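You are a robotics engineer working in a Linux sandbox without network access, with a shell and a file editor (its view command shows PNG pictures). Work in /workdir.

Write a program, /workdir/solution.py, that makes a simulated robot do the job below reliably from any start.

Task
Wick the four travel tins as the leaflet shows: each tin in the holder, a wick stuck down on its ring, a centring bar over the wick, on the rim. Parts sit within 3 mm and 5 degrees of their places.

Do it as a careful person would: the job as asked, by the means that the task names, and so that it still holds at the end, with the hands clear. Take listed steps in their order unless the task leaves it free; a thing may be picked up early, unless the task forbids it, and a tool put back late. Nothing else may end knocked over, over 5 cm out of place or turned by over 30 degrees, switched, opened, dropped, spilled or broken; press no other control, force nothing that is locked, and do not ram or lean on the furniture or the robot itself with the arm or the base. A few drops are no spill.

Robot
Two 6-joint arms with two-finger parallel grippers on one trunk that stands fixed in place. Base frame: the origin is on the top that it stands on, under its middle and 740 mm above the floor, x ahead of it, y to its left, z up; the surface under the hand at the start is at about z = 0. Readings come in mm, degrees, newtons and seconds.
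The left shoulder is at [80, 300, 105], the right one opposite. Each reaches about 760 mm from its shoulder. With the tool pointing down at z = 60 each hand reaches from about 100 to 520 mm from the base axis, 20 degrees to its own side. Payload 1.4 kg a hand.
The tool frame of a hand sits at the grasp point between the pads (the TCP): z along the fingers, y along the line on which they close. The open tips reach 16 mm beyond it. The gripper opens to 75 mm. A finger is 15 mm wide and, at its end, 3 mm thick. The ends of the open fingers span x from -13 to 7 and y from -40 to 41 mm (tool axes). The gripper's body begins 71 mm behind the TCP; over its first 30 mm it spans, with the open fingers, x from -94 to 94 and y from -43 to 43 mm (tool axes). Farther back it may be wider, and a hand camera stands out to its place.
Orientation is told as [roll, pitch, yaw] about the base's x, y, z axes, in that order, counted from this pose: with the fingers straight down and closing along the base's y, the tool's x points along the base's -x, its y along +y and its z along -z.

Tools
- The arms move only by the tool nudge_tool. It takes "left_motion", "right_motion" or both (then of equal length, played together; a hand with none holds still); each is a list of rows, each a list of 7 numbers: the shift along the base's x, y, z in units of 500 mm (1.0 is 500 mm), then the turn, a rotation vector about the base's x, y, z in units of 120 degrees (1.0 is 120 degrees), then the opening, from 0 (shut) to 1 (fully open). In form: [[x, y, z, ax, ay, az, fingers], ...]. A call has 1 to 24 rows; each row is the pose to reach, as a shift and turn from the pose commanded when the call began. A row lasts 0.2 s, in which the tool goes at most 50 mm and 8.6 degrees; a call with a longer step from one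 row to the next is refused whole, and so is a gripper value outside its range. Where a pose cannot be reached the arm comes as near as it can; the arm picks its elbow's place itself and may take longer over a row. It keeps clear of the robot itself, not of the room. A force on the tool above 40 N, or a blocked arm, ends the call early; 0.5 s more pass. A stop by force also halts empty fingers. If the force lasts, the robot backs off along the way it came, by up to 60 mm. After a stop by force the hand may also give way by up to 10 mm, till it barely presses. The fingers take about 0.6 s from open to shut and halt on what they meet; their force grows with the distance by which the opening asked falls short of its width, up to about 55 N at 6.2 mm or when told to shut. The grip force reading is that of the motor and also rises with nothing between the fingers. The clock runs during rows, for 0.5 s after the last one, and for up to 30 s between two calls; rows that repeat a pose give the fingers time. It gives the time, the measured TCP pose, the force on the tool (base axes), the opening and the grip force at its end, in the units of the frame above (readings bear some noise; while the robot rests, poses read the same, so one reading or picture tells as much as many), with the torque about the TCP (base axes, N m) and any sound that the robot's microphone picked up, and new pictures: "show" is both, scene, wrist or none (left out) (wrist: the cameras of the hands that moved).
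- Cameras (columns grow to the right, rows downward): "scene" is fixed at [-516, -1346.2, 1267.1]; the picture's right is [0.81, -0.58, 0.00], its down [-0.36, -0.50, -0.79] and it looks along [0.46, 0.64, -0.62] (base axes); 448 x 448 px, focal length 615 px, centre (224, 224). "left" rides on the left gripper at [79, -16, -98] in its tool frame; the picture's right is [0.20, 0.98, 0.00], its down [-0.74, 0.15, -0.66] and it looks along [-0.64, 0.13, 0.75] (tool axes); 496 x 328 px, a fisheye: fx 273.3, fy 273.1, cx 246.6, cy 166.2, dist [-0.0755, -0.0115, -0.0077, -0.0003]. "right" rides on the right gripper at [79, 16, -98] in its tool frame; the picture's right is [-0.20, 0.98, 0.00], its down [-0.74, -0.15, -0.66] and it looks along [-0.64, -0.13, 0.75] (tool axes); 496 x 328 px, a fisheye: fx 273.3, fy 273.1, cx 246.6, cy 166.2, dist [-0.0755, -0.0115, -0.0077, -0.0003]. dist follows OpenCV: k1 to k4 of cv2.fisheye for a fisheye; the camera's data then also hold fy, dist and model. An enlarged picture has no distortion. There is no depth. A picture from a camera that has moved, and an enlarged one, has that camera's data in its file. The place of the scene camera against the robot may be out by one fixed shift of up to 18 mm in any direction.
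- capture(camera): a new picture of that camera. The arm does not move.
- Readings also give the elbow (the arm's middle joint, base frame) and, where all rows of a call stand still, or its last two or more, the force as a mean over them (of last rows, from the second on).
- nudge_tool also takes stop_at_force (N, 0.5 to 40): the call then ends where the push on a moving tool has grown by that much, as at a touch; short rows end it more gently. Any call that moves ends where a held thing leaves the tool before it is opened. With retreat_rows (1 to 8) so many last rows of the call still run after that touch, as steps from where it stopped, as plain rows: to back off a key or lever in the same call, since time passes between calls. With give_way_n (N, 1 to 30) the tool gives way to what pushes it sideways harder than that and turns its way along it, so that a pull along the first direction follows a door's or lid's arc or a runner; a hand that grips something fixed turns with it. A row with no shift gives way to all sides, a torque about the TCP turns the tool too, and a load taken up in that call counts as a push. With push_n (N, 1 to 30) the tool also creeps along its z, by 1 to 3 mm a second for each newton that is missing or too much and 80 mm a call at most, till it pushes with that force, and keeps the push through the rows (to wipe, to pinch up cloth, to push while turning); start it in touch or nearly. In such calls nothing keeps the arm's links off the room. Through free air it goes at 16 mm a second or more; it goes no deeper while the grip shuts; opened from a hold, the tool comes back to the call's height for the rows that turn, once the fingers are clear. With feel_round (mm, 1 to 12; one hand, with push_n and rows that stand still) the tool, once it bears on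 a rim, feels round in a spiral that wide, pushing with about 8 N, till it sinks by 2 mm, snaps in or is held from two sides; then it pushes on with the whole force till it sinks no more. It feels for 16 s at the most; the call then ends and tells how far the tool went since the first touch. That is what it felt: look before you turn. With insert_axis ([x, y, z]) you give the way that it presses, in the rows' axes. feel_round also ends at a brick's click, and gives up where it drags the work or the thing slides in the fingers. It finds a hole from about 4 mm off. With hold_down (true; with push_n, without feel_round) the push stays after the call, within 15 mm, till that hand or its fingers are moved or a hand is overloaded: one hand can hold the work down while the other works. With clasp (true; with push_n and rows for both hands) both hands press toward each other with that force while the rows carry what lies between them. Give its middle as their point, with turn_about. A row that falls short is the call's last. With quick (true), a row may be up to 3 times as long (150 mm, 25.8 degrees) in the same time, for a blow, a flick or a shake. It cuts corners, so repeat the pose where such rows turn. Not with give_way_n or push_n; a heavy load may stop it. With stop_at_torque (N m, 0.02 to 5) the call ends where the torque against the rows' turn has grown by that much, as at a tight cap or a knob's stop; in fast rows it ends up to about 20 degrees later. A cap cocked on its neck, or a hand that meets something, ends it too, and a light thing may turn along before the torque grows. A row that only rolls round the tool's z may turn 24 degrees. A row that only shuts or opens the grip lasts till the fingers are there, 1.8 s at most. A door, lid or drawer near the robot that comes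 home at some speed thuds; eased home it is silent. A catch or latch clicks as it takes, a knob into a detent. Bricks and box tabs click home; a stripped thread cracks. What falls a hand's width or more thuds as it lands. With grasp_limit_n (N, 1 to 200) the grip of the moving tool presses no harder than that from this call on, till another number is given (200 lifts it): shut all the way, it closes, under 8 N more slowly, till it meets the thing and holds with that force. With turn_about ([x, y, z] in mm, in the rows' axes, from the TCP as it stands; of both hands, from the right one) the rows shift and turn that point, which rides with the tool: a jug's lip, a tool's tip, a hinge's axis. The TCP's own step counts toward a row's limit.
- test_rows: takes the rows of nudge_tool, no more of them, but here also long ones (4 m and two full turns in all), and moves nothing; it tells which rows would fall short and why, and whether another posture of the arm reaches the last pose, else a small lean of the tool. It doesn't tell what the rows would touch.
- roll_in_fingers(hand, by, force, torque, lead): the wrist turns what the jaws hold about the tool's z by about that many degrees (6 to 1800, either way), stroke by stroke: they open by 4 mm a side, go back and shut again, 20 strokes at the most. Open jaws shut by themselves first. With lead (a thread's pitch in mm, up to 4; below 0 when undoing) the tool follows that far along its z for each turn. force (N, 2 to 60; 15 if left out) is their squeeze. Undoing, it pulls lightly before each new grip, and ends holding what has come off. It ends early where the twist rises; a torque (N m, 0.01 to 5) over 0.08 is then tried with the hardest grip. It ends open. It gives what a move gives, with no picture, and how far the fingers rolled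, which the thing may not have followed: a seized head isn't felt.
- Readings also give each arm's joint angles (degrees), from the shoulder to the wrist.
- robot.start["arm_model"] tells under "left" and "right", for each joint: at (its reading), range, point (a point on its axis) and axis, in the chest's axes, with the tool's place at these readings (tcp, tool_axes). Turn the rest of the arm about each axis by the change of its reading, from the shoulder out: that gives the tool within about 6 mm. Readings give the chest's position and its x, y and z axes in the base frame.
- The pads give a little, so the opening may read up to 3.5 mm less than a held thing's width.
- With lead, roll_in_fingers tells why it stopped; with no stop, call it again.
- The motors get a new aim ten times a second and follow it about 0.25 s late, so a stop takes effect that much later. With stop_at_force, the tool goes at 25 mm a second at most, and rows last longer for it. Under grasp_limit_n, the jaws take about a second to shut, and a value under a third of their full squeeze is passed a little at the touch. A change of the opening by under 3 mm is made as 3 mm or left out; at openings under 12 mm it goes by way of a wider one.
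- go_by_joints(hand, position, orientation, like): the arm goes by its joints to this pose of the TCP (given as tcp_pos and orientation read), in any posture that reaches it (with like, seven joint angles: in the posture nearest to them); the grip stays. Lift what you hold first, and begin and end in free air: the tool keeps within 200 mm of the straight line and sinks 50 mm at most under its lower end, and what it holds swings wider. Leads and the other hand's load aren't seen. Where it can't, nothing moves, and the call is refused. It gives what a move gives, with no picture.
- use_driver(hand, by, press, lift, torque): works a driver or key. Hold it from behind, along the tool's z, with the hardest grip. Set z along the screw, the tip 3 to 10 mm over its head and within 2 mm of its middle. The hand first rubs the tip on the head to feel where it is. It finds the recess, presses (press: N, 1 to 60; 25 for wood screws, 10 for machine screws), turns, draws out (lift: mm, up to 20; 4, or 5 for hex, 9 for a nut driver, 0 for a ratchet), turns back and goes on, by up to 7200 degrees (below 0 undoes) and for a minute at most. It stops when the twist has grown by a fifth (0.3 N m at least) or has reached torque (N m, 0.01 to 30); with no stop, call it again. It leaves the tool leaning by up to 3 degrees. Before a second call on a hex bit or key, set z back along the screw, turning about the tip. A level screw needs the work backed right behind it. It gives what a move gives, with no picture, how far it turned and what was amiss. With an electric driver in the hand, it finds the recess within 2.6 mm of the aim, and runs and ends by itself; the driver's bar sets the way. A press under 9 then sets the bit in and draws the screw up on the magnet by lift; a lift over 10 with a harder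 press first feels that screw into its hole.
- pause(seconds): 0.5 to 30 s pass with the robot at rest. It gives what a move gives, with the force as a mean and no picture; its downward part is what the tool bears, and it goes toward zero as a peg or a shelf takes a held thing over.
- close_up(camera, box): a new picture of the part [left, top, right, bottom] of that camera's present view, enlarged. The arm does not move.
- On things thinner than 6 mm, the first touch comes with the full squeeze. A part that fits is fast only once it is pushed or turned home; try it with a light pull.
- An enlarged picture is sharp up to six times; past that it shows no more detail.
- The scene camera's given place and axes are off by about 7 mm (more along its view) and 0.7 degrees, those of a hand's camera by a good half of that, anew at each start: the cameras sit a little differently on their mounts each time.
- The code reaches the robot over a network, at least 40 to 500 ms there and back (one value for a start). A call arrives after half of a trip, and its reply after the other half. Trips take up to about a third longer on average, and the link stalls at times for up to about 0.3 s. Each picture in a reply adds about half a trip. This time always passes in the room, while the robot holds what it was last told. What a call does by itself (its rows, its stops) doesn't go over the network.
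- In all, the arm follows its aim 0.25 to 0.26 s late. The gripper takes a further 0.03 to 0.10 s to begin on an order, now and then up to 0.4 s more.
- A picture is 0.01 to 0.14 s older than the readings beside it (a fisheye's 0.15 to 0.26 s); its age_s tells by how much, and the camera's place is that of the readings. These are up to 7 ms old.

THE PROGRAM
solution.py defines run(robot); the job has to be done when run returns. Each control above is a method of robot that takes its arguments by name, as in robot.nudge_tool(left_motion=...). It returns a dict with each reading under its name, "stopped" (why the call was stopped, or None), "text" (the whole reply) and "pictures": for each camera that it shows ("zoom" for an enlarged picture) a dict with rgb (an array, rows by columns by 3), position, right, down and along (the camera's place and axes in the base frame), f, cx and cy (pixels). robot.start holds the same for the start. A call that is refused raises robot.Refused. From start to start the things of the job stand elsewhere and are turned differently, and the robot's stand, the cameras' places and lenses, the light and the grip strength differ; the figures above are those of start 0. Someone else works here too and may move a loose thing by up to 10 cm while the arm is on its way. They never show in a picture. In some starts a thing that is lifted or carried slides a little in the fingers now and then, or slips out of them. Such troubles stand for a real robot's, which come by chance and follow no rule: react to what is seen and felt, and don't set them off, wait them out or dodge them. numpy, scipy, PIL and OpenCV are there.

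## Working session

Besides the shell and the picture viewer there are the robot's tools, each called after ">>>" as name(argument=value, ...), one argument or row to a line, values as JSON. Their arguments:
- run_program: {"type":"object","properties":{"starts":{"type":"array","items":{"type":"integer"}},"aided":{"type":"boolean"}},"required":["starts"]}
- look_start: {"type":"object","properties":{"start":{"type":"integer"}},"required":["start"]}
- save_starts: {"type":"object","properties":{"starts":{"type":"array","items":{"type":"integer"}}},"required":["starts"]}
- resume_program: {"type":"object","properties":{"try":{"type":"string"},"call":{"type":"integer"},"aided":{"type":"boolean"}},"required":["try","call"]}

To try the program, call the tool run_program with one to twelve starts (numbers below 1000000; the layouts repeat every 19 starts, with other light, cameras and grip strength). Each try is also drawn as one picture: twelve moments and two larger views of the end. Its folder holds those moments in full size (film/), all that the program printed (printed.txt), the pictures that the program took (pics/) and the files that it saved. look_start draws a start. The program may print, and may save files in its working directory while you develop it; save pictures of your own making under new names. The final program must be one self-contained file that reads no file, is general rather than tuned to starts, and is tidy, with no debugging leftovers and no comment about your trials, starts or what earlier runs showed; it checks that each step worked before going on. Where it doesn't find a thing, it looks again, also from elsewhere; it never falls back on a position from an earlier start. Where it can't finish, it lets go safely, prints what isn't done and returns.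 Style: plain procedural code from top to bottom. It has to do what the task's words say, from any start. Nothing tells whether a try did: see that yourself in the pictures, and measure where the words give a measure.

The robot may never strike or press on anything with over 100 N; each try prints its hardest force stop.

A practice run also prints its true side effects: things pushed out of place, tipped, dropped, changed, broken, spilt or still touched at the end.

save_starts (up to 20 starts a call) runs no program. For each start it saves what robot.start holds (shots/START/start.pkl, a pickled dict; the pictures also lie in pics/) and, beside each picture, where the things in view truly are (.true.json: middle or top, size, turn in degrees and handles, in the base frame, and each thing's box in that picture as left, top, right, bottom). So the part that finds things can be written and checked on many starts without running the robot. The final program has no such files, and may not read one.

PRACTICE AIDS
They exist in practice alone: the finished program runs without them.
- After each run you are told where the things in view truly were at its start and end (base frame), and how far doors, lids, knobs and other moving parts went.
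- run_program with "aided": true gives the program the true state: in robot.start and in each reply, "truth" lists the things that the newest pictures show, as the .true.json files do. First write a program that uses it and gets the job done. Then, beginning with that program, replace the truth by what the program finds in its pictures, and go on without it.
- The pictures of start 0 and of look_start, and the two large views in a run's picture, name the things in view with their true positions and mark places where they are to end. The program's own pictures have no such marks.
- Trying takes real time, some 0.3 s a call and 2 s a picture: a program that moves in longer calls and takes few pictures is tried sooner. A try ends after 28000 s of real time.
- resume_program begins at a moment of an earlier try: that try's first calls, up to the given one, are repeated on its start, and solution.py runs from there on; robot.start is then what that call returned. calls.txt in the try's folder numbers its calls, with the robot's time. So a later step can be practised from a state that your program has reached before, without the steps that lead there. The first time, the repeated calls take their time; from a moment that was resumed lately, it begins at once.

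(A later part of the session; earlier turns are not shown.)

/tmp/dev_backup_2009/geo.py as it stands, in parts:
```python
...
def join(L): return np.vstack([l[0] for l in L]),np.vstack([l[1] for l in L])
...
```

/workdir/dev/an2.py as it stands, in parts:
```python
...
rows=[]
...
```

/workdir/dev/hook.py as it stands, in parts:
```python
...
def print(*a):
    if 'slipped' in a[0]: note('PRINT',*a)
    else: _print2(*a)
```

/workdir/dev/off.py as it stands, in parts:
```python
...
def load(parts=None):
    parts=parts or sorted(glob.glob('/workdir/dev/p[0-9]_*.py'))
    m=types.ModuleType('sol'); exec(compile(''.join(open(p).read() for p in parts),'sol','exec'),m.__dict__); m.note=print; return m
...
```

```bash
cd /workdir/dev; cat p1_base.py; cat p5_plan.py
```

```text
"""Wick four travel tins: tins into the holder, wicks stuck down on the rings, centring bars over the wicks.

The hand cameras find the parts and guide every taking and placing. The holder's edges serve to learn by how much
the arms' readings are off. Each part is looked at after it is placed, and taken again if it is off or was lost.
"""
from itertools import combinations, product

import cv2
import numpy as np
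from scipy.ndimage import distance_transform_edt, gaussian_filter, map_coordinates
from scipy.optimize import linear_sum_assignment
from scipy.spatial.transform import Rotation

# Sizes of the parts, in mm.
HOLDER_TOP, POCKET_FLOOR, POCKET_RADIUS, POCKET_PITCH = 16.0, 6.0, 29.6, 90.0
TIN_RADIUS, TIN_HEIGHT, TIN_FLOOR, RING_INSIDE, RING_OUTSIDE = 29.25, 37.6, 4.0, 8.6, 10.05
WICK_LENGTH, WICK_RADIUS, TAB_RADIUS, TAB_TOP, PLATE_TOP = 90.0, 1.45, 7.7, 2.0, 6.0
BAR_HEIGHT, HUB_RADIUS, HOLE_RADIUS, ARM_LENGTH, ARM_HALF_WIDTH, ARM_TOP, LIP_DEPTH = 22.0, 9.0, 2.4, 35.5, 7.0, 9.0, 6.0

HANDS = ("left", "right")
JOINTS = [0, 1, 3, 4, 5, 6]
TOOL_DOWN = np.diag([-1.0, 1.0, -1.0])
FINGERTIP = (6.0, 39.0, 14.6)

WORLD = {}
ARMS = {}


class Setback(Exception):
    """A step did not work out."""


# ---------------------------------------------------------------- geometry

def turn(vector):
    """Rotation matrix of a rotation vector in degrees."""
    return Rotation.from_rotvec(vector, degrees=True).as_matrix()


def turn_vector(matrix):
    return Rotation.from_matrix(matrix).as_rotvec(degrees=True)


def frame(position=(0, 0, 0), rotation=None):
    pose = np.eye(4)
    pose[:3, 3] = position
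    if rotation is not None:
        pose[:3, :3] = rotation
    return pose


def inverse(pose):
    return frame(-pose[:3, :3].T @ pose[:3, 3], pose[:3, :3].T)


def apply(pose, points):
    return np.asarray(points, float) @ pose[:3, :3].T + pose[:3, 3]


def nudged(pose, change):
    """The pose shifted by change[:3] and turned about its own origin by change[3:6]."""
    return frame(pose[:3, 3] + change[:3], turn(change[3:6]) @ pose[:3, :3])


def shifted(pose, shift):
    return frame(pose[:3, 3] + shift, pose[:3, :3])


def difference(pose, other):
    """The change that leads from other to pose."""
    return np.r_[pose[:3, 3] - other[:3, 3], turn_vector(pose[:3, :3] @ other[:3, :3].T)]


def upright(pose, height):
    return frame([*pose[:2, 3], height], turn([0, 0, bearing(pose[:, 0])]))


def tool_pose(position, heading, tilt):
    """Fingers down, closing across the heading, their tips swung towards it by tilt."""
    return frame(position, turn([0, 0, heading]) @ turn([0, -tilt, 0]) @ TOOL_DOWN)


def wrap(angle, period=360.0):
    return (angle + period / 2) % period - period / 2


def bearing(vector):
    return np.degrees(np.arctan2(vector[1], vector[0]))


def unit(vector):
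    return vector / (np.linalg.norm(vector, axis=-1, keepdims=True) + 1e-12)


def squared_up(matrix):
    left, _, right = np.linalg.svd(matrix)
    return left @ right


# ---------------------------------------------------------------- the arms

def set_up_arm(hand):
    start = WORLD["robot"].start
    model = start["arm_model"][hand]
    chest = np.array(start["chest position"])
    side = 1.0 if hand == "right" else -1.0
    mount = squared_up([[-0.203 * side, -0.7385, -0.643], [0.9792, -0.153 * side, -0.1332 * side], [0, -0.6567, 0.7542]])
    points = np.array(model["point"])[JOINTS] + chest
    ARMS[hand] = {
        "at": np.array(model["at"])[JOINTS],
        "range": np.array(model["range"])[JOINTS],
        "points": points,
        "axes": unit(np.array(model["axis"])[JOINTS]),
        "tool": frame(model["tcp"] + chest, squared_up(np.array(model["tool_axes"]).T)),
        "base": points[0, :2],
        "nominal mount": frame([79, 16.3 * side, -98], mount),
        "mount": frame([79, 16.3 * side, -98], mount),
        "errors": USUAL_ERRORS,
        "spread": np.diag(ERROR_SIZES ** 2),
        "views": [],
        "tried": {kind: [] for kind in KINDS},
        "opening": 1.0,
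        "held": None,
        "parked": False,
    }


def forward(hand, angles):
    """Tool poses, joint axes and joint points for rows of joint angles."""
    arm = ARMS[hand]
    angles = np.atleast_2d(angles)
    poses = np.tile(np.eye(4), (len(angles), 1, 1))
    axes, points = [], []
    for axis, point, change in zip(arm["axes"], arm["points"], (angles - arm["at"]).T):
        axes.append(poses[:, :3, :3] @ axis)
        points.append(poses[:, :3, :3] @ point + poses[:, :3, 3])
        step = np.tile(np.eye(4), (len(angles), 1, 1))
        step[:, :3, :3] = turn(change[:, None] * axis)
        step[:, :3, 3] = point - step[:, :3, :3] @ point
        poses = poses @ step
    return poses @ arm["tool"], np.stack(axes, 1), np.stack(points, 1)


def joint_angles(hand, poses):
    """Joint angles for tool poses, and whether they reach them."""
    arm = ARMS[hand]
    poses = np.asarray(poses).reshape(-1, 4, 4)
    wrist = poses[:, :3, 3] + poses[:, :3, :3] @ [-44, 0, -166]
    around = np.degrees(np.arctan2(wrist[:, 1] - arm["base"][1], wrist[:, 0] - arm["base"][0]))
    heading = np.degrees(np.arctan2(-poses[:, 0, 1], poses[:, 1, 1]))
    angles = np.tile([0.0, 20, 90, 60, 90, 0], (len(poses), 1))
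    angles[:, 0] = around * arm["axes"][0, 2]
    angles[:, 5] = wrap(heading - around) * np.sign(arm["axes"][0, 2]) * -1
    for _ in range(14):
        reached, axes, points = forward(hand, angles)
        twist = np.radians(turn_vector(poses[:, :3, :3] @ reached[:, :3, :3].transpose(0, 2, 1)))
        miss = np.c_[poses[:, :3, 3] - reached[:, :3, 3], 200 * twist]
        rates = np.concatenate([np.cross(axes, reached[:, None, :3, 3] - points), 200 * axes], 2)
        step = np.degrees(np.linalg.solve(rates @ rates.transpose(0, 2, 1) + 20 * np.eye(6), rates @ miss[..., None])[..., 0])
        angles += step / np.maximum(1, np.abs(step).max(1, keepdims=True) / 25)
        angles[:, 2] = np.maximum(angles[:, 2], 12)
    return angles, np.linalg.norm(miss, axis=1) < 1


def read_pose(hand):
    now = WORLD["now"]
    rotation = Rotation.from_euler("xyz", now[hand + "_orientation"], degrees=True).as_matrix()
    return frame(now[hand + "_tcp_pos"], rotation @ TOOL_DOWN)


def read_angles(hand):
    return np.array(WORLD["now"][hand + "_joint angles"])[JOINTS]


# The readings' errors: six joint offsets, three joints' sag, the arm's place and the camera's.
ERROR_SIZES = np.array([1.0, 1.0, 1.0, 3.0, 2.5, 4.0, 0.15, 0.25, 0.4,
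                        20.0, 20.0, 3.0, 0.1, 0.15, 2.5, 4.0, 4.0, 4.0, 0.25, 0.25, 0.25])
USUAL_ERRORS = np.r_[np.zeros(6), 0.05, 0.1, 0.4, np.zeros(12)]
VIEW_SCATTER = np.array([0.7, 0.7, 0.5, 0.12, 0.12, 0.15])


def joint_offsets(hand, angles, errors):
    """By how much the joints truly stand off their readings."""
    poses, axes, points = forward(hand, angles)
    weights = [(points[:, 1] + points[:, 2]) / 2, (points[:, 2] + points[:, 3]) / 2, points[:, 4],
               poses[:, :3, 3] + poses[:, :3, :3] @ [-40, 0, -120]]
    offsets = np.tile(errors[:6], (len(poses), 1))
    for joint in (1, 2, 3):
        for centre, mass in list(zip(weights, (1.2, 1.0, 0.6, 0.8)))[joint - 1:]:
            moment = np.cross(centre - points[:, joint], [0, 0, -0.00981 * mass])
            offsets[:, joint] += errors[5 + joint] * (moment * axes[:, joint]).sum(1)
    return offsets


def base_shift(hand, errors):
    base = frame([*ARMS[hand]["base"], 0])
    return nudged(base, errors[9:15]) @ inverse(base)


def correction(hand, angles, errors):
    """The transforms that take the read tool pose to the true one, for rows of joint angles."""
    return true_poses(hand, angles, errors) @ np.linalg.inv(forward(hand, angles)[0])


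def camera_mount(hand, errors):
    return nudged(ARMS[hand]["nominal mount"], errors[15:21])


def true_pose(hand):
    return correction(hand, read_angles(hand), ARMS[hand]["errors"])[0] @ read_pose(hand)


def true_poses(hand, angles, errors):
    return base_shift(hand, errors) @ forward(hand, angles + joint_offsets(hand, angles, errors))[0]


def base_of(hand):
    return apply(base_shift(hand, ARMS[hand]["errors"]), [*ARMS[hand]["base"], 0])


def posture(hand, poses):
    """Joint readings for true tool poses, and for each the degrees left to the nearest joint limit."""
    arm = ARMS[hand]
    angles, reached = joint_angles(hand, inverse(base_shift(hand, arm["errors"])) @ poses)
    angles -= joint_offsets(hand, angles, arm["errors"])
    margin = np.minimum(angles - arm["range"][:, 0], arm["range"][:, 1] - angles)
    margin[:, 2] = np.minimum(margin[:, 2], (angles[:, 2] - 28) / 2)
    return angles, np.where(reached, margin.min(1), -30)


def reading_for(hand, pose):
    """What the tool's pose has to read for the tool to be at this true pose."""
    return inverse(correction(hand, posture(hand, pose)[0], ARMS[hand]["errors"])[0]) @ pose


def model_cameras(hand, views, errors):
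    angles = np.array([view["angles"] for view in views])
    return correction(hand, angles, errors) @ np.array([view["read"] for view in views]) @ camera_mount(hand, errors)


def camera_rates(hand, views):
    """The modelled camera poses of the views, and how they change with each of the errors."""
    errors = ARMS[hand]["errors"]
    cameras = model_cameras(hand, views, errors)
    rates = np.zeros((len(views), 6, len(errors)))
    for k in range(len(errors)):
        moved = model_cameras(hand, views, errors + 0.01 * np.eye(len(errors))[k])
        rates[:, :3, k] = (moved[:, :3, 3] - cameras[:, :3, 3]) / 0.01
        rates[:, 3:, k] = turn_vector(moved[:, :3, :3] @ cameras[:, :3, :3].transpose(0, 2, 1)) / 0.01
    return cameras, rates


def calibrate(hand):
    """Fit the arm's errors to all views in which the holder told where the camera was."""
    arm = ARMS[hand]
    for _ in range(3):
        normal = np.diag(ERROR_SIZES ** -2.0)
        pull = normal @ (USUAL_ERRORS - arm["errors"])
        if arm["views"]:
            for view, camera, rates in zip(arm["views"], *camera_rates(hand, arm["views"])):
                weight = np.linalg.inv(view["spread"] + np.diag(VIEW_SCATTER ** 2))
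                miss = difference(view["camera"], camera)
                weight = weight / (1 + (miss @ weight @ miss / 30 if view.get("used") else 0))
                normal += rates.T @ weight @ rates
                pull += rates.T @ weight @ miss
                view["used"] = True
        if "tips" in arm:
            def tip_places(errors):
                return apply(inverse(camera_mount(hand, errors)), fingertips()).ravel()
            rates = np.array([tip_places(arm["errors"] + step) - tip_places(arm["errors"] - step)
                              for step in 0.01 * np.eye(len(pull))]).T / 0.02
            normal += rates.T @ rates / 0.1
            pull += rates.T @ (arm["tips"].ravel() - tip_places(arm["errors"])) / 0.1
        arm["spread"] = np.linalg.inv(normal)
        arm["errors"] = arm["errors"] + arm["spread"] @ pull
    arm["mount"] = camera_mount(hand, arm["errors"])


def fingertips():
    return np.array([FINGERTIP, FINGERTIP]) * [[1, -1, 1], [1, 1, 1]]


def call(name, **arguments):
    """Use one of the robot's controls and keep its readings."""
    robot = WORLD["robot"]
    try:
        reply = getattr(robot, name)(**arguments)
    except robot.Refused as refusal:
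        raise Setback(f"{name} was refused ({refusal})") from refusal
    if "left_tcp_pos" in reply:
        WORLD["now"] = reply
    return reply


def play(hand, readings, **options):
    """One call that takes the tool's reading through these poses, from the one it has."""
    here = read_pose(hand)
    readings = [*between(here, readings[0], 48, 8.4)[:-1], *readings][:24]
    rows = [[*(change[:3] / 500), *(change[3:] / 120), ARMS[hand]["opening"]]
            for change in (difference(reading, here) for reading in readings)]
    reply = call("nudge_tool", **{hand + "_motion": np.round(rows, 6).tolist()}, **options)
    held = ARMS[hand]["held"]
    if held:
        before, held["pose"] = held["pose"], true_pose(hand) @ held["grip"]
        if not grips(hand, held):
            back = (before - held["pose"])[:3, 3]
            held["pose"] = upright(shifted(held["pose"], back * min(0.5, 60 / (np.linalg.norm(back) + 1))), 0)
            ARMS[hand]["held"] = None
            for bar in (thing for thing in WORLD["things"] if thing["kind"] == "bar" and thing["pocket"] is not None):
                bar["astray"] |= np.linalg.norm((bar["pose"] - held["pose"])[:2, 3]) < 160
            raise Setback(f"the {held['kind']} slipped out of the fingers")
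    if reply["stopped"] and "stop_at_force" not in options:
        raise Setback(f"the {hand} hand was stopped on its way")
    return reply


def grips(hand, thing):
    """Whether the fingers stand as far apart as they do on such a thing."""
    least, most = KINDS[thing["kind"]]["width"]
    return (0.4 if thing["fallen"] else least) < WORLD["now"][hand + "_opening"] < most


def between(start, goal, step, angle=7):
    """Poses on the straight way to the goal, at most step mm and angle degrees apart."""
    change = difference(goal, start)
    count = int(max(1, np.ceil(np.linalg.norm(change[:3]) / step), np.ceil(np.linalg.norm(change[3:]) / angle)))
    return [nudged(start, change * (k + 1) / count) for k in range(count)]


def follow(hand, readings, **options):
    while True:
        reply = play(hand, readings[:14], **options)
        readings = readings[14:]
        if reply["stopped"] or not len(readings):
            return reply


def move(hand, goal, step=30, **options):
    """Go straight to a true pose."""
    return follow(hand, between(read_pose(hand), reading_for(hand, goal), step), **options)


def settle(hand, goal, within=0.8):
    """Go to a true pose, and make up for what the soft joints fall short."""
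    for _ in range(4):
        miss = difference(goal, true_pose(hand))
        if np.linalg.norm(miss * [1, 1, 0.4, 1, 1, 0.6]) < within:
            return
        move(hand, goal)


def set_fingers(hand, width, **options):
    if ARMS[hand]["opening"] != width / 75:
        ARMS[hand]["opening"] = width / 75
        play(hand, [read_pose(hand)] * 2, **options)


# ---------------------------------------------------------------- pictures

def pixels(view, points):
    """Where points given in the camera's frame lie in the picture."""
    x, y, z = np.moveaxis(np.asarray(points, float), -1, 0)
    if view.get("model") == "fisheye":
        radius = np.hypot(x, y) + 1e-9
        angle = np.minimum(np.arctan2(radius, z), 1.3)
        scale = angle * np.polyval([*view["dist"][::-1], 1], angle ** 2) / radius
    else:
        scale = 1 / np.maximum(z, 1e-3)
    return np.stack([view["cx"] + view["f"] * scale * x, view["cy"] + view.get("fy", view["f"]) * scale * y], -1)


def project(view, points):
    return pixels(view, apply(inverse(view["camera"]), points))


def rays(view, places):
    """Unit directions in the camera's frame through places of the picture."""
< truncated lines 378-492 >
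...points[..., 2] / 2.7).min(1) - 3]
    cost = np.square(np.maximum(0, 20 - clear)).sum(1) / 8 + np.maximum(0, 25 - beside.min(1)) / 6
    return cost, clear.min(1)


def bottom(poses, balls):
    """For each tool pose, the height of the lowest point of these balls."""
    return (poses[:, 2, :3] @ balls[:, :3].T + poses[:, 2, 3:] - balls[:, 3]).min(1)


def pose_costs(hand, tools, shifts, opening, things):
    """A cost for each tool pose, by its joint limits and its clearance there and at some shifts from there."""
    poses = np.array([tools] * len(shifts))
    for row, shift in zip(poses, shifts):
        row[:, :3, 3] += shift
    angles, margin = posture(hand, poses.reshape(-1, 4, 4))
    cost, clear = crowding(hand, poses.reshape(-1, 4, 4), hand_balls(hand, opening), things)
    cost += np.square(np.maximum(0, 9 - margin)) / 2 + np.square(angles[:, 5] / 40) + NO_WAY * ((margin < 2) | (clear < 0))
    return cost.reshape(len(shifts), -1).max(0)


def grip_pose(kind, pose, turned, tilt):
    """The tool's pose on an upright thing. Unless in line with a bar, the fingers stay above its arms; on a wick, above its hub."""
    tips = KINDS[kind]["tips"] + 13 * len(bar_over(kind, pose)) if turned % KINDS[kind]["period"] == 0 else ARM_TOP + 2
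    pads = tips + 8 * np.cos(np.radians(tilt)) + 6 * abs(np.sin(np.radians(tilt)))
    return tool_pose(pose[:3, 3] + [0, 0, pads], bearing(pose[:, 0]) + turned, tilt) @ frame([0, 0, -8])


def backed_off(tool, by=52):
    return tool @ frame([0, 0, -by])


def staleness(hand, kind, tools):
    """For each tool pose, a cost for the times that this hand has gone for such a thing in about that way."""
    return sum(15 * (np.linalg.norm((tools - tool)[:, :3, 3], axis=1) < 25) * (tools[:, :3, 1] @ tool[:3, 1] > 0.7)
               for tool in ARMS[hand]["tried"][kind])


def grip_costs(hand, kind, pose, things, gap=0):
    """Costs of all turns and tilts of the tool on a thing at this pose, which is carried to or from a gap above it."""
    if np.linalg.norm(pose[:3, 3] - base_of(hand)) > 640:
        return np.full((len(TURNS), len(TILTS)), NO_WAY)
    tools = np.array([grip_pose(kind, pose, turned, tilt) for turned in TURNS for tilt in TILTS])
    shifts = [0, -52 * tools[:, :3, 2], [0, 0, max(gap, 12)]]
    costs = pose_costs(hand, tools, shifts, KINDS[kind]["opening"], things) + staleness(hand, kind, tools)
    for neighbour in (thing for thing in things if thing["kind"] == kind == "wick"):
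        apart = neighbour["pose"][:3, 3] - pose[:3, 3]
        costs += 25 * ((abs(tools[:, :3, 1] @ apart) < 20) & (np.linalg.norm(apart) < 70))
    for bar in bar_over(kind, pose):
        costs += 15 * np.square(tools[:, :3, 0] @ bar["pose"][:3, 0])
    return costs.reshape(len(TURNS), len(TILTS))


def best_grip(kind, taking, putting):
    """The cost, turn and tilt of the best grip for both taking a thing and putting it down, in any of its like turns."""
    like = range(0, len(TURNS), KINDS[kind]["period"] // 15)
    costs = taking + np.min([np.roll(putting, step, 0) for step in like], 0) + np.square((TILTS - KINDS[kind]["tilt"]) / 5)
    costs += 8 * (TURNS % KINDS[kind]["period"] > 0)[:, None]
    turned, tilt = np.unravel_index(costs.argmin(), costs.shape)
    return costs[turned, tilt], TURNS[turned], TILTS[tilt]


def others(thing=None, index=None):
    """All things but this one and those in this pocket."""
    return [each for each in WORLD["things"] if each is not thing and (index is None or each["pocket"] != index)]


def seat(kind, index, holder=None):
    """The pose that a thing is to have in a pocket."""
    return (WORLD["holder"] if holder is None else holder) @ frame([0, (index - 1.5) * POCKET_PITCH, KINDS[kind]["seat"]])


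def plan_transfer(kind, things, pockets):
    """Choose the next thing and its pocket. Gives the hand, the thing, the turn and tilt of the grip, and the pose and pocket to go to."""
    taking = [{hand: grip_costs(hand, kind, thing["pose"], others(thing)) for hand in HANDS} for thing in things]
    putting = [{hand: grip_costs(hand, kind, seat(kind, index), others(index=index), KINDS[kind]["gaps"][0]) for hand in HANDS}
               for index in pockets]
    plans = [[min((*best_grip(kind, source[hand], target[hand]), hand) for hand in HANDS) for target in putting] for source in taking]
    costs = np.array([[plan[0] for plan in row] for row in plans]) + [[10 * thing["failures"]] for thing in things]
    pairs = sorted(zip(*linear_sum_assignment(np.minimum(costs, 2 * DETOUR))), key=lambda pair: costs[pair])
    for row, column in pairs:
        cost, turned, tilt, hand = plans[row][column]
        if cost > DETOUR and kind != "wick":
            detour = plan_detour(things[row], taking[row], putting[column])
            if detour[0] + DETOUR / 2 < min(cost, NO_WAY):
                return detour[1:]
        if cost < NO_WAY:
            return hand, things[row], turned, tilt, seat(kind, pockets[column]), pockets[column]
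    return None


def plan_mending(thing):
    """The plan for taking hold of a thing that sits wrongly in its pocket, or None."""
    kind, index = thing["kind"], thing["pocket"]
    cost, turned, tilt, hand = min((*best_grip(kind, *(grip_costs(hand, kind, pose, others(index=index))
                                                       for pose in (thing["pose"], seat(kind, index)))), hand) for hand in HANDS)
    return (hand, thing, turned, tilt, seat(kind, index), index) if cost < NO_WAY else None


def free_places(thing, hands):
    """Poses on bare table for setting a thing down, those handiest to these hands first."""
    places = np.array([(x, y, 0.0) for x in range(100, 480, 20) for y in range(-600, 600, 20)])
    room = np.minimum(distances(places, blocks_of(others(thing))).min(1), from_map("clutter", places) - 20)
    cost = sum(np.square((np.linalg.norm(places - base_of(hand), axis=1) - 310) / 60) for hand in hands)
    cost += np.square(np.maximum(0, 85 - room) / 10)
    cost += NO_WAY * ((room < 50) | (from_map("seen", places) < 0.9))
    poses = []
    while not poses or (cost.min() < NO_WAY and len(poses) < 3):
        place = places[cost.argmin()]
        poses.append(frame(place, turn([0, 0, bearing(place - base_of(hands[-1]))])))
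        cost[np.linalg.norm(places - place, axis=1) < 70] = np.inf
    return poses


def plan_detour(thing, taking, putting):
    """The best plan for setting a thing down on the way, to be taken anew; its cost comes first."""
    kind, plans = thing["kind"], [(NO_WAY,)]
    for giver in (hand for hand in HANDS if taking[hand].min() < NO_WAY):
        taker = min(HANDS, key=lambda hand: best_grip(kind, 0, putting[hand])[0])
        for pose in free_places(thing, (giver, taker)):
            cost, turned, tilt = best_grip(kind, taking[giver], grip_costs(giver, kind, pose, others(thing), 40))
            cost += best_grip(kind, grip_costs(taker, kind, pose, others(thing)), putting[taker])[0]
            plans.append((cost, giver, thing, turned, tilt, pose, None))
    return min(plans, key=lambda plan: plan[0])


def best_putting(hand, pose, index, gap):
    """Of the like turns of a pose, the one in which the hand can best put down what it holds."""
    thing = ARMS[hand]["held"]
    poses = np.array([pose @ frame(rotation=turn([0, 0, angle])) for angle in range(0, 360, KINDS[thing["kind"]]["period"])])
    tools = poses @ inverse(thing["grip"])
    costs = pose_costs(hand, tools, [0, -52 * tools[:, :3, 2], [0, 0, gap]], KINDS[thing["kind"]]["opening"], others(thing, index))
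    if costs.min() > 1.5 * NO_WAY:
        raise Setback(f"the {thing['kind']} cannot be put down as it is held")
    return poses[costs.argmin()]


def release_costs(hand, kind, holds):
    """For each hold on a thing and each lean of the tool, a cost for setting a thing down so, and the tool's height for it."""
    ups = LEANS[:, 2, :3]
    body = np.vstack(KINDS[kind]["bodies"]) @ holds[:, :3, :3].transpose(0, 2, 1) + holds[:, None, :3, 3]
    touching = -(body @ ups.T).min(1)
    heights = np.maximum(touching, -bottom(LEANS, leaning_balls(hand, KINDS[kind]["opening"])))
    lean = np.degrees(np.arccos(np.clip(holds[:, :3, 2] @ ups.T, -1, 1)))
    if kind == "bar":
        lean += np.maximum(0, abs(holds[:, :3, 0] @ ups.T) - 0.2) * lean
    return 20 * lean / SHAPES[kind]["topples"] + np.square((heights - touching) / 4) + 25 * (1 + ups[:, 2]), heights


def plan_righting(thing):
    """The hand, its opening and the tool's pose for taking a fallen thing so that it can be stood up, or None."""
    kind, plans = thing["kind"], []
    tools = thing["pose"] @ np.array([pads @ tool_pose([0, 0, 0], turned, sign * tilt) @ frame([0, 0, -depth])
                                      for pads, depth, turns, least, most in SHAPES[kind]["holds"]
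                                      for turned in turns for tilt in range(least, most + 1, 10) for sign in (-1, 1)])
    tools = tools[(tools[:, 2, 2] < -0.6) & (abs(tools[:, 2, 1]) < 0.8)]
    for hand, opening in product(HANDS if len(tools) else (), SHAPES[kind]["openings"]):
        balls = leaning_balls(hand, opening)
        tips = balls[:2, :3] @ tools[:, :3, :3].transpose(0, 2, 1) + tools[:, None, :3, 3]
        rise = np.maximum(0, (ground(tips) + 3.5 - tips[..., 2]).max(1))
        raised = np.array([shifted(tool, [0, 0, min(by, 5)]) for tool, by in zip(tools, rise)])
        costs = pose_costs(hand, raised, [0, -52 * tools[:, :3, 2]], opening, others(thing)) / 2 + staleness(hand, kind, raised)
        costs += NO_WAY * (bottom(raised, balls) < -0.5) + np.minimum(rise, 5) + 40 * np.square(tools[:, 2, 1]) + 25 * (1 + tools[:, 2, 2])
        costs += release_costs(hand, kind, np.linalg.inv(raised) @ thing["pose"])[0].min(1) + 3 * (KINDS[kind]["opening"] - opening)
        plans.append((costs.min(), hand, opening, raised[costs.argmin()]))
    plans = [plan for plan in plans if plan[0] < NO_WAY / 2]
    return min(plans, key=lambda plan: plan[0])[1:] if plans else None


def best_release(hand):
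    """The tool's pose for setting the held thing down on bare table: upright, or else nearly, its top not away from the arm."""
    thing = ARMS[hand]["held"]
    kind, plans = thing["kind"], []
    (costs,), (heights,) = release_costs(hand, kind, thing["grip"][None])
    places = free_places(thing, [hand])
    for lean in np.argsort(costs)[:12]:
        offset = apply(LEANS[lean] @ thing["grip"], middle_of(kind))
        tools = np.array([place @ frame(rotation=turn([0, 0, heading])) @ shifted(LEANS[lean], [*-offset[:2], heights[lean]])
                          for place in places for heading in TURNS])
        total = costs[lean] + pose_costs(hand, tools, [0, -52 * tools[:, :3, 2], [0, 0, 50]], KINDS[kind]["opening"], others(thing))
        total += 40 * np.maximum(0, ((tools @ thing["grip"])[:, :3, 2] * unit(tools[:, :3, 3] - base_of(hand)))[:, :2].sum(1))
        plans.append((total.min(), tools[total.argmin()]))
    return min(plans, key=lambda plan: plan[0])[1]


def outlooks_round(place):
    """The hand whose camera can best see a place from all sides, and up to four poses for that."""
    rounds = []
    headings, tilts = np.array(list(product(TURNS, (-5, 5, 15, 25, 40)))).T
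    tools = np.array([tool_pose([*place[:2], 15], heading, tilt) @ frame([40, 0, -160]) for heading, tilt in zip(headings, tilts)])
    for hand in HANDS:
        costs = pose_costs(hand, tools, [0], 75, others()) + np.square((tilts - 8) / 7)
        chosen, total = [], 0
        while len(chosen) < 4 and costs.min() < NO_WAY:
            chosen.append(costs.argmin())
            total += costs.min()
            costs = costs + np.maximum(0, 75 - abs(wrap(headings - headings[chosen[-1]])))
        outlooks = sorted(tools[chosen], key=lambda tool: posture(hand, tool)[0][0, 5])
        total += NO_WAY * (4 - len(chosen)) + 20 * ARMS[hand]["parked"] + np.linalg.norm(place - base_of(hand)) / 3
        rounds.append((total, hand, outlooks))
    return min(rounds, key=lambda each: each[0])[1:]


def swing(hand, angles):
    """Go to these joint readings, turning all joints evenly."""
    start = read_angles(hand)
    poses = forward(hand, np.linspace(start, angles, 9))[0]
    steps = np.array([difference(*pair) for pair in zip(poses[1:], poses)])
    count = 8 * max(np.linalg.norm(steps[:, :3], axis=1).max() / 36, np.linalg.norm(steps[:, 3:], axis=1).max() / 7)
    follow(hand, forward(hand, np.linspace(start, angles, int(count) + 2)[1:])[0])


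def drawn_in(hand, pose, height, pull):
    """Joint readings for a pose that is raised to a height and pulled towards the middle of the arm's reach."""
    out = (pose[:3, 3] - base_of(hand)) * [1, 1, 0]
    shift = unit(out) * np.clip(270 - np.linalg.norm(out), -pull, pull) + [0, 0, max(0, height - pose[2, 3])]
    limits = ARMS[hand]["range"]
    return np.clip(posture(hand, shifted(pose, shift))[0][0], limits[:, 0] + 2.5, limits[:, 1] - 2.5)


def travel(hand, goal):
    """Go to a pose by the best of several routes over what stands on the table."""
    arm = ARMS[hand]
    arm["parked"] = False
    balls = hand_balls(hand, WORLD["now"][hand + "_opening"])
    if arm["held"]:
        load = apply(arm["held"]["grip"], np.vstack(KINDS[arm["held"]["kind"]]["bodies"]))
        balls = np.vstack([balls, np.c_[load, np.ones(len(load))]])
    start, end = read_angles(hand), drawn_in(hand, goal, 0, 0)
    note("travel", float(np.linalg.norm((true_poses(hand, end[None], arm["errors"])[0] - goal)[:3, 3])))
    if np.linalg.norm((true_poses(hand, end[None], arm["errors"])[0] - goal)[:3, 3]) > 40:
        raise Setback(f"the {hand} hand does not reach its goal")
    routes = [[start, end]]
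    for height in (0, 105, 150, 205):
        first, last = ([drawn_in(hand, pose, height, pull) for pull in (0, 50, 150)] for pose in (true_pose(hand), goal))
        routes += [[start, a, *corner, b, end] for a in first for b in last
                   for corner in ([], [np.r_[a[0], b[1:]]], [np.r_[b[0], a[1:]]])]

    def route_cost(route):
        counts = [int(abs(b - a).max() / 2.5) + 2 for a, b in zip(route, route[1:])]
        angles = np.vstack([np.linspace(a, b, count) for a, b, count in zip(route, route[1:], counts)])
        poses = true_poses(hand, angles, arm["errors"])
        cost, clear = crowding(hand, poses, balls, others(arm["held"]))
        cost += np.square(np.maximum(0, 48 - bottom(poses, balls))) / 8 + np.maximum(0, 38 - angles[:, 2]) + 200 * (clear < 4)
        steps = np.linalg.norm(np.diff(poses[:, :3, 3], axis=0), axis=1) + np.linalg.norm(np.diff(poses[:, :3, 0], axis=0), axis=1) * 80
        return steps @ (2 + cost[1:]) + 60 * len(route)

    for angles in min(routes, key=route_cost)[1:]:
        if abs(angles - read_angles(hand)).max() > 1:
            swing(hand, angles)
        if abs(angles - read_angles(hand)).max() > 15:
            raise Setback(f"the {hand} arm was held up on its way")
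```

```bash
cd /workdir/dev; export OMP_NUM_THREADS=1 OPENBLAS_NUM_THREADS=1
python3 - <<'E'
import re,json,os
for s in (160,171):
    d=f'../runs/049_start{s}'
    T=[eval(l.split('TRIAL ',1)[1]) for l in open(d+'/notes.txt') if 'TRIAL {' in l]
    json.dump(T,open(d+'/trials.json','w')); print(len(T))
E
python3 an2.py 049
python3 - <<'E'
import pickle,numpy as np
R=pickle.load(open('/tmp/rows.pkl','rb'))
for v in 'VW':
    r=sorted([x for x in R if x['v']==ord(v)],key=lambda x:x['Fz'])
    print(v,sum(x['ok'] for x in r),len(r))
    print(' byF',' '.join(('%.1f'%x['Fz'])+('' if x['ok'] else 'X') for x in r))
    r.sort(key=lambda x:x['d'])
    print(' byd',' '.join(('%.1f'%x['d'])+('' if x['ok'] else 'X') for x in r))
    r.sort(key=lambda x:x['mvz'])
    print(' bymv',' '.join(('%.1f'%x['mvz'])+('' if x['ok'] else 'X') for x in r))
    r.sort(key=lambda x:x['ff'])
    print(' byff',' '.join(('%.1f'%x['ff'])+('' if x['ok'] else 'X') for x in r))
E
```

```text
14
25
72 143
0.0000 res [0. 0. 0.] [-5. -4. -3.]
0.0000 Fz [4.92 8.45 9.75] [0.2  0.6  2.65]
0.0000 relz [-2.1 -1.4 -0.4] [-0.55  0.    0.1 ]
0.0000 |drx [0.1  0.1  0.23] [0.  0.1 0.1]
0.0000 mvz [-3.13 -1.15 -0.7 ] [-6.65 -5.8  -1.  ]
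0.0000 |Tx [0.02 0.03 0.05] [0.01 0.01 0.03]
0.0000 ff [5.7 6.2 6.9] [0.  0.1 6.4]
0.0003 op [2.2 2.2 2.3] [2.2 3.  3.2]
V 43 69
 byF -0.6X -0.4X -0.4X 0.1X 0.3X 0.9X 0.9 1.1X 1.1X 1.5X 1.9X 2.2 2.2 2.3X 2.6 3.0X 3.2 3.6 3.7X 3.9X 4.0 4.0 4.0X 4.5 4.7X 4.7 4.9X 5.0 5.1X 5.6 5.7 5.7 5.8X 6.1X 6.2X 6.2 6.3 6.5 6.8 7.1 7.1 7.3 7.6 7.7 7.8X 7.9X 8.2 8.4 8.4 8.5 8.8X 8.9X 8.9 9.0 9.0 9.2 9.2 9.3 9.3 9.5 9.6 9.9 10.0 10.2X 10.4 10.4 10.5 10.5 10.6
 byd 1.0X 1.1X 1.1 1.1 1.2X 1.3 1.3 1.4X 1.5X 1.5 1.5X 1.5X 1.5 1.6 1.6 1.9X 1.9X 1.9X 2.0 2.0 2.1 2.1X 2.1X 2.1X 2.1 2.3X 2.5X 2.5 2.5 2.6X 2.6X 2.7X 2.7 2.8 2.9X 2.9 2.9 2.9 3.0X 3.0X 3.0X 3.1 3.1 3.2 3.4 3.5 3.6 3.7 3.7 3.7 3.8 3.9 3.9 4.0 4.0X 4.0 4.1X 4.1 4.1 4.1X 4.1 4.1 4.2 4.3 4.3 4.3 4.4X 4.4 4.4
 bymv -2.3X -2.3X -1.6X -1.5X -1.4X -1.4X -1.3 -1.3 -1.3 -1.2 -1.2 -1.2 -1.2 -1.2X -1.1X -1.1 -1.1 -1.0 -1.0 -0.9X -0.9X -0.9 -0.9 -0.9 -0.9X -0.9 -0.9X -0.9 -0.9 -0.8 -0.8 -0.8X -0.8 -0.8 -0.8 -0.8 -0.8 -0.7 -0.7X -0.7 -0.7X -0.6 -0.6X -0.6 -0.6 -0.6 -0.6 -0.5X -0.5X -0.5 -0.4X -0.4 -0.4X -0.4X -0.4X -0.4 -0.4 -0.4 -0.3 -0.3 -0.3X -0.3X -0.3 -0.2X -0.2 -0.2 -0.2 -0.1 -0.1X
 byff 0.1X 5.8 6.0X 6.1X 6.1 6.1 6.1X 6.2X 6.2 6.2 6.2 6.2X 6.2 6.2 6.3 6.3X 6.4X 6.4 6.4X 6.4 6.4X 6.5 6.5 6.5X 6.6 6.6X 6.6X 6.6 6.7 6.7 6.7 6.7 6.7 6.7X 6.7X 6.8 6.8 6.8 6.9 6.9 6.9 6.9 7.0 7.0 7.0 7.0X 7.0X 7.1 7.1 7.1X 7.1 7.2X 7.2X 7.2 7.2 7.3 7.3 7.4 7.4 7.6 8.1 8.7X 9.8X 10.7X 20.5 20.7X 20.8 20.9X 22.0X
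W 29 74
 byF -0.7X -0.4 -0.3 -0.3X -0.3X -0.2X -0.2X -0.2 -0.1X -0.1 0.0X 0.1X 0.1X 0.1X 0.2X 0.2X 0.2X 0.2X 0.2 0.2X 0.3X 0.3X 0.3X 0.3X 0.3X 0.4X 0.4X 0.4X 0.4X 0.5X 0.5X 0.5 0.5 0.5X 0.6X 0.6X 0.6X 0.6X 0.6X 0.6X 0.6X 0.8X 0.8X 0.9X 0.9 0.9X 0.9X 1.1X 1.3X 1.3X 6.9 7.8 8.7 8.9 9.3 9.5 9.6 9.6 9.7 9.7 10.0 10.0 10.1 10.1 10.2 10.2 10.4 10.6 10.6X 10.7X 10.8X 11.5 11.6 11.7
 byd 1.9 1.9X 1.9X 1.9X 1.9 2.0 2.0 2.0 2.0X 2.0 2.0 2.0 2.1X 2.1X 2.1 2.1 2.1 2.1 2.1 2.1 2.1 2.2 2.2 2.2 2.2 2.2X 2.2 2.2X 2.2 2.2 2.2X 2.3X 2.3 2.3X 2.3X 2.4X 2.4X 2.4X 2.4X 2.5X 2.5 2.5X 2.5X 2.5X 2.5X 2.5X 2.5X 2.6X 2.6X 2.6X 2.6X 2.6X 2.7X 2.7X 2.7X 2.7X 2.7 2.7 2.7X 2.8 2.8X 2.8X 2.8X 2.8 2.8X 2.8X 2.8X 2.8X 2.8X 2.8X 2.9X 2.9X 2.9 2.9X
 bymv -8.5X -8.0X -7.9X -7.7X -7.6X -7.6X -7.5X -7.4X -7.4X -7.1X -7.0X -6.9X -6.9X -6.9X -6.9 -6.9X -6.8 -6.8X -6.8X -6.7X -6.7 -6.6X -6.6X -6.6X -6.5X -6.5X -6.5X -6.5 -6.5X -6.4X -6.4 -6.4X -6.3X -6.3X -6.2 -6.2X -6.1X -6.1X -6.1X -6.1 -6.1X -6.1X -6.0 -5.8X -5.6X -5.5X -5.5X -5.4X -5.3X -5.3X -4.6 -4.2 -4.1 -4.0X -4.0 -3.9 -3.8 -3.6 -3.6 -3.3X -3.3 -3.2 -3.1 -3.0 -3.0 -2.9 -2.8 -2.8 -2.7X -2.7 -2.6 -1.7 -1.4 -1.2
 byff 0.0X 0.0X 0.0X 0.0X 0.0X 0.0X 0.0X 0.0X 0.0 0.0X 0.0X 0.0X 0.0X 0.0 0.0X 0.0X 0.0 0.0X 0.0X 0.0 0.0 0.0X 0.0X 0.0X 0.1X 0.1X 0.1X 0.1X 0.1X 0.1X 0.1X 0.1 0.1 0.1X 0.1X 0.1X 0.1X 0.1X 0.1X 0.1X 0.1X 0.1X 0.1X 0.1X 0.1X 0.1X 0.1X 0.1X 0.2X 0.2 5.1 5.2 5.2 5.4 5.5 5.5 5.6 5.6X 5.7 5.7 5.7 5.7 5.8 5.8 5.9 5.9 5.9 5.9 5.9 6.0X 6.0 6.1 6.1 6.1X
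```

```bash
cd /workdir/runs; for d in 02[89]_* 03*_* 04[0-5]_*; do echo "== $d $(stat -c %y $d/printed.txt | cut -c12-16) $(wc -l < $d/calls.txt)"; head -c 420 $d/printed.txt | tr '\n' ';'; echo; done | cut -c1-440 | head -150; ls -lt ../dev | head -40
```

```text
== 028_start125 00:07 298
down 76.5 [320.7, -41.6, 75.9] 0.1 [('wick', [318.0, -42.0, 55.0], 1), (' tin', [319.0, -40.0, 25.0], 0)];   up [322.1, -40.6, 80.9] -0.9 [('wick', [320.0, -41.0, 60.0], 1), (' tin', [319.0, -40.0, 25.0], 0)];down 75.5 [321.8, -41.0, 75.4] 3.7 [('wick', [319.0, -41.0, 55.0], 1), (' tin', [319.0, -40.0, 25.0], 0)];   up [322.2, -40.2, 79.4] -0.7 [('wick', [320.0, -41.0, 58.0], 1), (' tin', [320.0, -39.0, 28.0], 1)];do
== 029_start125 00:08 319
press 7 [321.1, -41.3, 75.2] [0.0, -0.7, 7.1] [(' tin', [319, -40, 25], 0), ('wick', [319, -42, 55], 1)];   up [322.3, -40.7, 82.0] [-0.6, -0.3, -0.4] [(' tin', [319, -40, 25], 0), ('wick', [320, -41, 61], 1)];press 2 [322.2, -41.1, 75.8] [0.8, 0.4, 3.7] [(' tin', [319, -40, 25], 0), ('wick', [319, -41, 55], 1)];   up [322.1, -40.2, 80.8] [-0.1, 0.4, 0.4] [(' tin', [319, -40, 25], 0), ('wick', [320, -41, 60], 1)];pre
== 030_start125 00:09 282
press 7 [321.1, -41.3, 75.2] [0.0, -0.7, 7.1] 1.6 [(' tin', [319, -40, 25], 0), ('wick', [319, -42, 55], 1)] ;fingers 24 [321.2, -40.9, 74.0] [-0.6, 0.1, 0.9] 23.7 [(' tin', [319, -40, 25], 0), ('wick', [319, -42, 55], 0)] ;fingers 0 [321.2, -40.0, 72.9] [0.1, 0.8, 1.0] 1.6 [(' tin', [319, -40, 25], 0), ('wick', [319, -42, 55], 1)] ;   up [321.7, -40.3, 75.4] [-1.4, -0.3, 0.0] 1.6 [(' tin', [319, -40, 25], 0), ('wick
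== 031_start125 00:11 274
centred [322.3, -38.5, 79.9] [0.2, -0.2, -1.0] 1.6 [(' tin', [319, -40, 25], 0), ('wick', [320, -40, 59], 1)] ;       [322.5, -38.6, 78.4] [0.1, 0.1, -0.2] [-0.02, 0.0, 0.04];       [323.1, -38.3, 76.3] [0.3, 0.2, -0.1] [-0.01, -0.01, 0.0];       [323.1, -38.4, 75.5] [0.7, 1.6, 5.1] [-0.07, 0.03, 0.01];       [322.8, -38.2, 75.1] [0.6, 0.1, 9.6] [-0.07, 0.1, 0.0];press 7 [322.8, -38.2, 75.1] [0.6, 0.1, 9.6] 1.6 [(' t
== 032_start125 00:13 319
[(78.2, 0.1), (76.2, 0.3), (75.7, 4.0)];light 1.2 [322.5, -39.7, 75.7] [0.0, 0.9, 4.0] 1.6 [(' tin', [319, -40, 25], 0), ('wick', [320, -40, 55], 1)] ;   up [322.6, -39.3, 80.0] [-0.8, -1.0, -0.3] 1.6 [(' tin', [319, -40, 25], 0), ('wick', [320, -40, 59], 1)] ;[(79.0, -0.3), (77.6, 1.1), (75.6, 5.3)];light 2 [322.4, -39.1, 75.6] [0.1, 0.9, 5.3] 1.6 [(' tin', [319, -40, 25], 0), ('wick', [320, -40, 55], 1)] ;   up [32
== 033_start125 00:14 292
       [322.1, -38.9, 78.0] [0.3, -1.0, 0.5] [0.0, 0.01, -0.02];       [322.0, -39.4, 76.0] [-0.1, -0.3, 0.6] [0.0, 0.01, -0.02];       [322.2, -39.5, 75.2] [0.6, 0.9, 5.6] [-0.04, 0.04, 0.01];       [322.4, -39.7, 74.9] [0.2, 0.3, 9.4] [-0.05, 0.11, 0.03];press 7 [322.4, -39.7, 74.9] [0.2, 0.3, 9.4] 1.6 [(' tin', [319, -40, 25], 0), ('wick', [320, -40, 55], 0)] ;fingers 24 [321.8, -40.1, 72.5] [-1.3, -0.3, 0.8] 23.7
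== 034_start125 00:15 280
       [322.1, -38.9, 78.0] [0.3, -1.0, 0.5] [0.0, 0.01, -0.02];       [322.0, -39.4, 76.0] [-0.1, -0.3, 0.6] [0.0, 0.01, -0.02];       [322.2, -39.5, 75.2] [0.6, 0.9, 5.6] [-0.04, 0.04, 0.01];       [322.4, -39.7, 74.9] [0.2, 0.3, 9.4] [-0.05, 0.11, 0.03];press 7 [322.4, -39.7, 74.9] [0.2, 0.3, 9.4] 1.6 [(' tin', [319, -40, 25], 0), ('wick', [320, -40, 55], 0)] ;fingers 24 [321.8, -40.1, 72.5] [-1.3, -0.3, 0.8] 23.7
== 035_start125 00:16 290
       [322.1, -38.9, 78.0] [0.3, -1.0, 0.5] [0.0, 0.01, -0.02];       [322.0, -39.4, 76.0] [-0.1, -0.3, 0.6] [0.0, 0.01, -0.02];       [322.2, -39.5, 75.2] [0.6, 0.9, 5.6] [-0.04, 0.04, 0.01];       [322.4, -39.7, 74.9] [0.2, 0.3, 9.4] [-0.05, 0.11, 0.03];press 7 [322.4, -39.7, 74.9] [0.2, 0.3, 9.4] 1.6 [(' tin', [319, -40, 25], 0), ('wick', [320, -40, 55], 0)] ;fingers 24 [321.8, -40.1, 72.5] [-1.3, -0.3, 0.8] 23.7
== 036_start125 00:17 289
       [322.1, -38.9, 78.0] [0.3, -1.0, 0.5] [0.0, 0.01, -0.02];       [322.0, -39.4, 76.0] [-0.1, -0.3, 0.6] [0.0, 0.01, -0.02];       [322.2, -39.5, 75.2] [0.6, 0.9, 5.6] [-0.04, 0.04, 0.01];       [322.4, -39.7, 74.9] [0.2, 0.3, 9.4] [-0.05, 0.11, 0.03];press 7 [322.4, -39.7, 74.9] [0.2, 0.3, 9.4] 1.6 [(' tin', [319, -40, 25], 0), ('wick', [320, -40, 55], 0)] ;up [323.4, -39.1, 80.7] [1.1, -0.4, -1.2] 1.6 [(' tin'
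== 037_start125 00:18 288
press 7 [322.4, -39.7, 74.9] [0.2, 0.3, 9.4] 1.6 [(' tin', [319, -40, 25], 0), ('wick', [320, -40, 55], 0)] ;fingers 24 [321.8, -40.1, 72.5] [-1.3, -0.3, 0.8] 23.7 [(' tin', [320, -40, 25], 0), ('wick', [321, -40, 55], 0)] ;lean 0 [312.8, -31.5, 83.0] [0.7, -0.3, 0.9] 23.7 [(' tin', [319, -40, 25], 0), ('wick', [319, -39, 55], 2)] ;back [321.5, -40.4, 82.8] [-0.3, 0.3, 0.5] 23.7 [(' tin', [319, -40, 25], 0), ('wick',
== 038_start125 00:20 299
press 20 [322.8, -39.2, 73.4] [-1.5, -2.5, 21.9] 1.7 [(' tin', [320, -39, 25], 0), ('wick', [321, -40, 55], 0)] ;fingers 24 [321.1, -39.8, 63.7] [0.2, 0.5, -0.1] 23.7 [(' tin', [320, -39, 25], 0), ('wick', [321, -40, 55], 0)] ;fingers 24 [321.9, -38.3, 71.9] [-0.6, 0.4, 0.5] 23.7 [(' tin', [320, -39, 25], 0), ('wick', [321, -40, 55], 0)] ;lean 0 [312.5, -31.6, 83.4] [1.2, 1.3, 0.3] 23.7 [(' tin', [320, -39, 25], 0), 
== 039_start160 00:30 521
143 Trying again: the tin is not where it was.;421 All four tins are wicked.;AUDIT 8/8/8>73/78/77 d38 | 7/8/7>71/72/71 d30 | 8/8/8>74/78/77 d38 | 6/6/6>72/77/75 d38;clock 703.8 calls 521 views 123 cpu 77;
== 039_start161 00:30 459
360 All four tins are wicked.;AUDIT 6/6/6>73/76/74 d37 | 7/7/7>72/76/76 d38 | 7/7/7>73/77/76 d38 | 6/6/6>72/76/76 d37;clock 745.2 calls 459 views 107 cpu 62;
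== 039_start163 00:30 465
369 All four tins are wicked.;AUDIT 8/9/8>72/76/75 d37 | 8/8/8>72/77/76 d37 | 8/8/8>72/77/76 d37 | 7/7/7>72/72/71 d30;clock 768.4 calls 465 views 106 cpu 61;
== 040_start160 01:06 1957
66 Trying again: the tin is not where it was.;392 Trying again: the wick is not seen in the fingers as it was taken.;523 Trying again: the wick is not seen in the fingers as it was taken.;733 Trying again: the wick is not seen in the fingers as it was taken.;841 Trying again: the wick is not seen in the fingers as it was taken.;950 Trying again: the wick is not where it was.;1235 Trying again: the wick is not seen in
== 040_start161 01:10 1940
362 Trying again: the wick is not seen in the fingers as it was taken.;487 Trying again: the wick is not seen in the fingers as it was taken.;592 Trying again: the wick is not seen in the fingers as it was taken.;702 Trying again: the wick is not seen in the fingers as it was taken.;865 Trying again: the wick is not where it was.;885 Trying again: the wick is not seen in the fingers as it was taken.;985 Trying again:
== 040_start163 01:07 1963
388 Trying again: the wick is not seen in the fingers as it was taken.;489 Trying again: the wick is not seen in the fingers as it was taken.;592 Trying again: the wick is not seen in the fingers as it was taken.;696 Trying again: the wick is not seen in the fingers as it was taken.;834 Trying again: the wick is not seen in the fingers as it was taken.;900 Trying again: the wick is not seen in the fingers as it was t
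== 041_start161 01:22 610
120 Trying again: the tin slipped out of the fingers.;512 All four tins are wicked.;OFF [[0.2, 0.3, 0.4], [0.1, 0.4, 0.3], [0.3, 0.4, 0.1], [0.4, 0.4, 0.3]] presses 5;AUDIT 73/76/73 d37 | stuck | stuck | stuck;clock 1006.8 calls 610 views 146 cpu 104;
== 042_start163 01:33 623
66 Trying again: the tin is not where it was.;188 Trying again: the tin is not seen in its place.;fail 0 the tin is not seen in the fingers as it was taken;fail 1 the tin is not seen in the fingers as it was taken;fail 6 the wick is not seen under its bar;fail 7 the wick is not seen under its bar;clock 1050.6 calls 623 views 160 cpu 124;
== 043_start160 01:44 695
325 Trying again: the bar is not where it was.;fail 4 the wick is not where it was;fail 5 the wick is not where it was;fail 6 the wick is not seen under its bar;fail 7 the wick is not where it was;fail 12 the wick is not where it was;fail 13 the wick is not where it was;fail 15 the wick is not where it was;clock 894.9 calls 695 views 185 cpu 125;
== 044_start160 01:59 1004
288 Trying again: the bar is not where it was.;fail 6 the wick is not seen under its bar;fail 7 the wick is not seen under its bar;clock 1290.8 calls 1004 views 251 cpu 135;
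== 045_start160 02:27 2184
fail 17 the wick is not seen under its bar;fail 19 the wick is not seen under its bar;fail 20 the wick is not seen under its bar;fail 21 the wick is not seen under its bar;fail 23 the wick is not seen under its bar;fail 25 the wick is not seen under its bar;fail 27 the wick is not seen under its bar;fail 29 the wick is not seen under its bar;fail 31 the wick is not seen under its bar;fail 33 the wick is not seen unde
total 30464
-rw-r--r-- 1 agent agent    2159 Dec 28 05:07 an2.py
-rw-r--r-- 1 agent agent     588 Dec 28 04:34 var6.py
-rw-r--r-- 1 agent agent    1437 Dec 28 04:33 an.py
-rw-r--r-- 1 agent agent     474 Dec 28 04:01 var5.py
-rw-r--r-- 1 agent agent    4737 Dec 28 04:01 cyc.py
-rw-r--r-- 1 agent agent     454 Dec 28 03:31 var4.py
-rw-r--r-- 1 agent agent   18784 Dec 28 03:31 p5_plan.py
-rw-r--r-- 1 agent agent     761 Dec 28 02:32 var3.py
-rw-r--r-- 1 agent agent     827 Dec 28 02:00 var2.py
-rw-r--r-- 1 agent agent      52 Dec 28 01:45 var1.py
-rw-r--r-- 1 agent agent   26059 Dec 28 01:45 p6_steps.py
-rw-r--r-- 1 agent agent     133 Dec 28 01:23 build_cyc.sh
-rw-r--r-- 1 agent agent    3066 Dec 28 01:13 audit.py
-rw-r--r-- 1 agent agent    6633 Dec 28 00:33 p4_measure.py
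-rw-r--r-- 1 agent agent     135 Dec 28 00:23 build_audit.sh
-rw-r--r-- 1 agent agent 1169781 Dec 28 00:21 m.png
-rw-r--r-- 1 agent agent    1022 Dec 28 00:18 g0.py
-rw-r--r-- 1 agent agent     354 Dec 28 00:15 g1.py
-rw-r--r-- 1 agent agent     443 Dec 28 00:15 g2.py
-rw-r--r-- 1 agent agent    1724 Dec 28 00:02 w1.py
-rw-r--r-- 1 agent agent 1454347 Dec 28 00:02 chk159.png
-rw-r--r-- 1 agent agent 1186421 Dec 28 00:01 chk_027_start159.png
-rw-r--r-- 1 agent agent 2094867 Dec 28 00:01 chk_027_start154.png
drwxr-xr-x 2 agent agent    4096 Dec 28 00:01 v7
-rw-r--r-- 1 agent agent   17145 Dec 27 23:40 p1_base.py
-rw-r--r-- 1 agent agent    1302 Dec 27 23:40 unused.py
drwxr-xr-x 2 agent agent    4096 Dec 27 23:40 v6
-rw-r--r-- 1 agent agent     542 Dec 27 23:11 hook_knock.py
-rw-r--r-- 1 agent agent     954 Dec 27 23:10 c25.py
-rw-r--r-- 1 agent agent     613 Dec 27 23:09 c24.py
-rw-r--r-- 1 agent agent     668 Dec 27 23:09 c23.py
-rw-r--r-- 1 agent agent     509 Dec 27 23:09 c21.py
-rw-r--r-- 1 agent agent     762 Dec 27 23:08 c22.py
-rw-r--r-- 1 agent agent   13558 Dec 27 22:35 p4_tumbled.py
-rw-r--r-- 1 agent agent     634 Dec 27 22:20 f13.py
-rw-r--r-- 1 agent agent    2034 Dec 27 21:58 c20.py
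-rw-r--r-- 1 agent agent    1932 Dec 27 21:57 c19.py
drwxr-xr-x 2 agent agent    4096 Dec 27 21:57 v5
-rw-r--r-- 1 agent agent     173 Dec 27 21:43 build_final.sh
```

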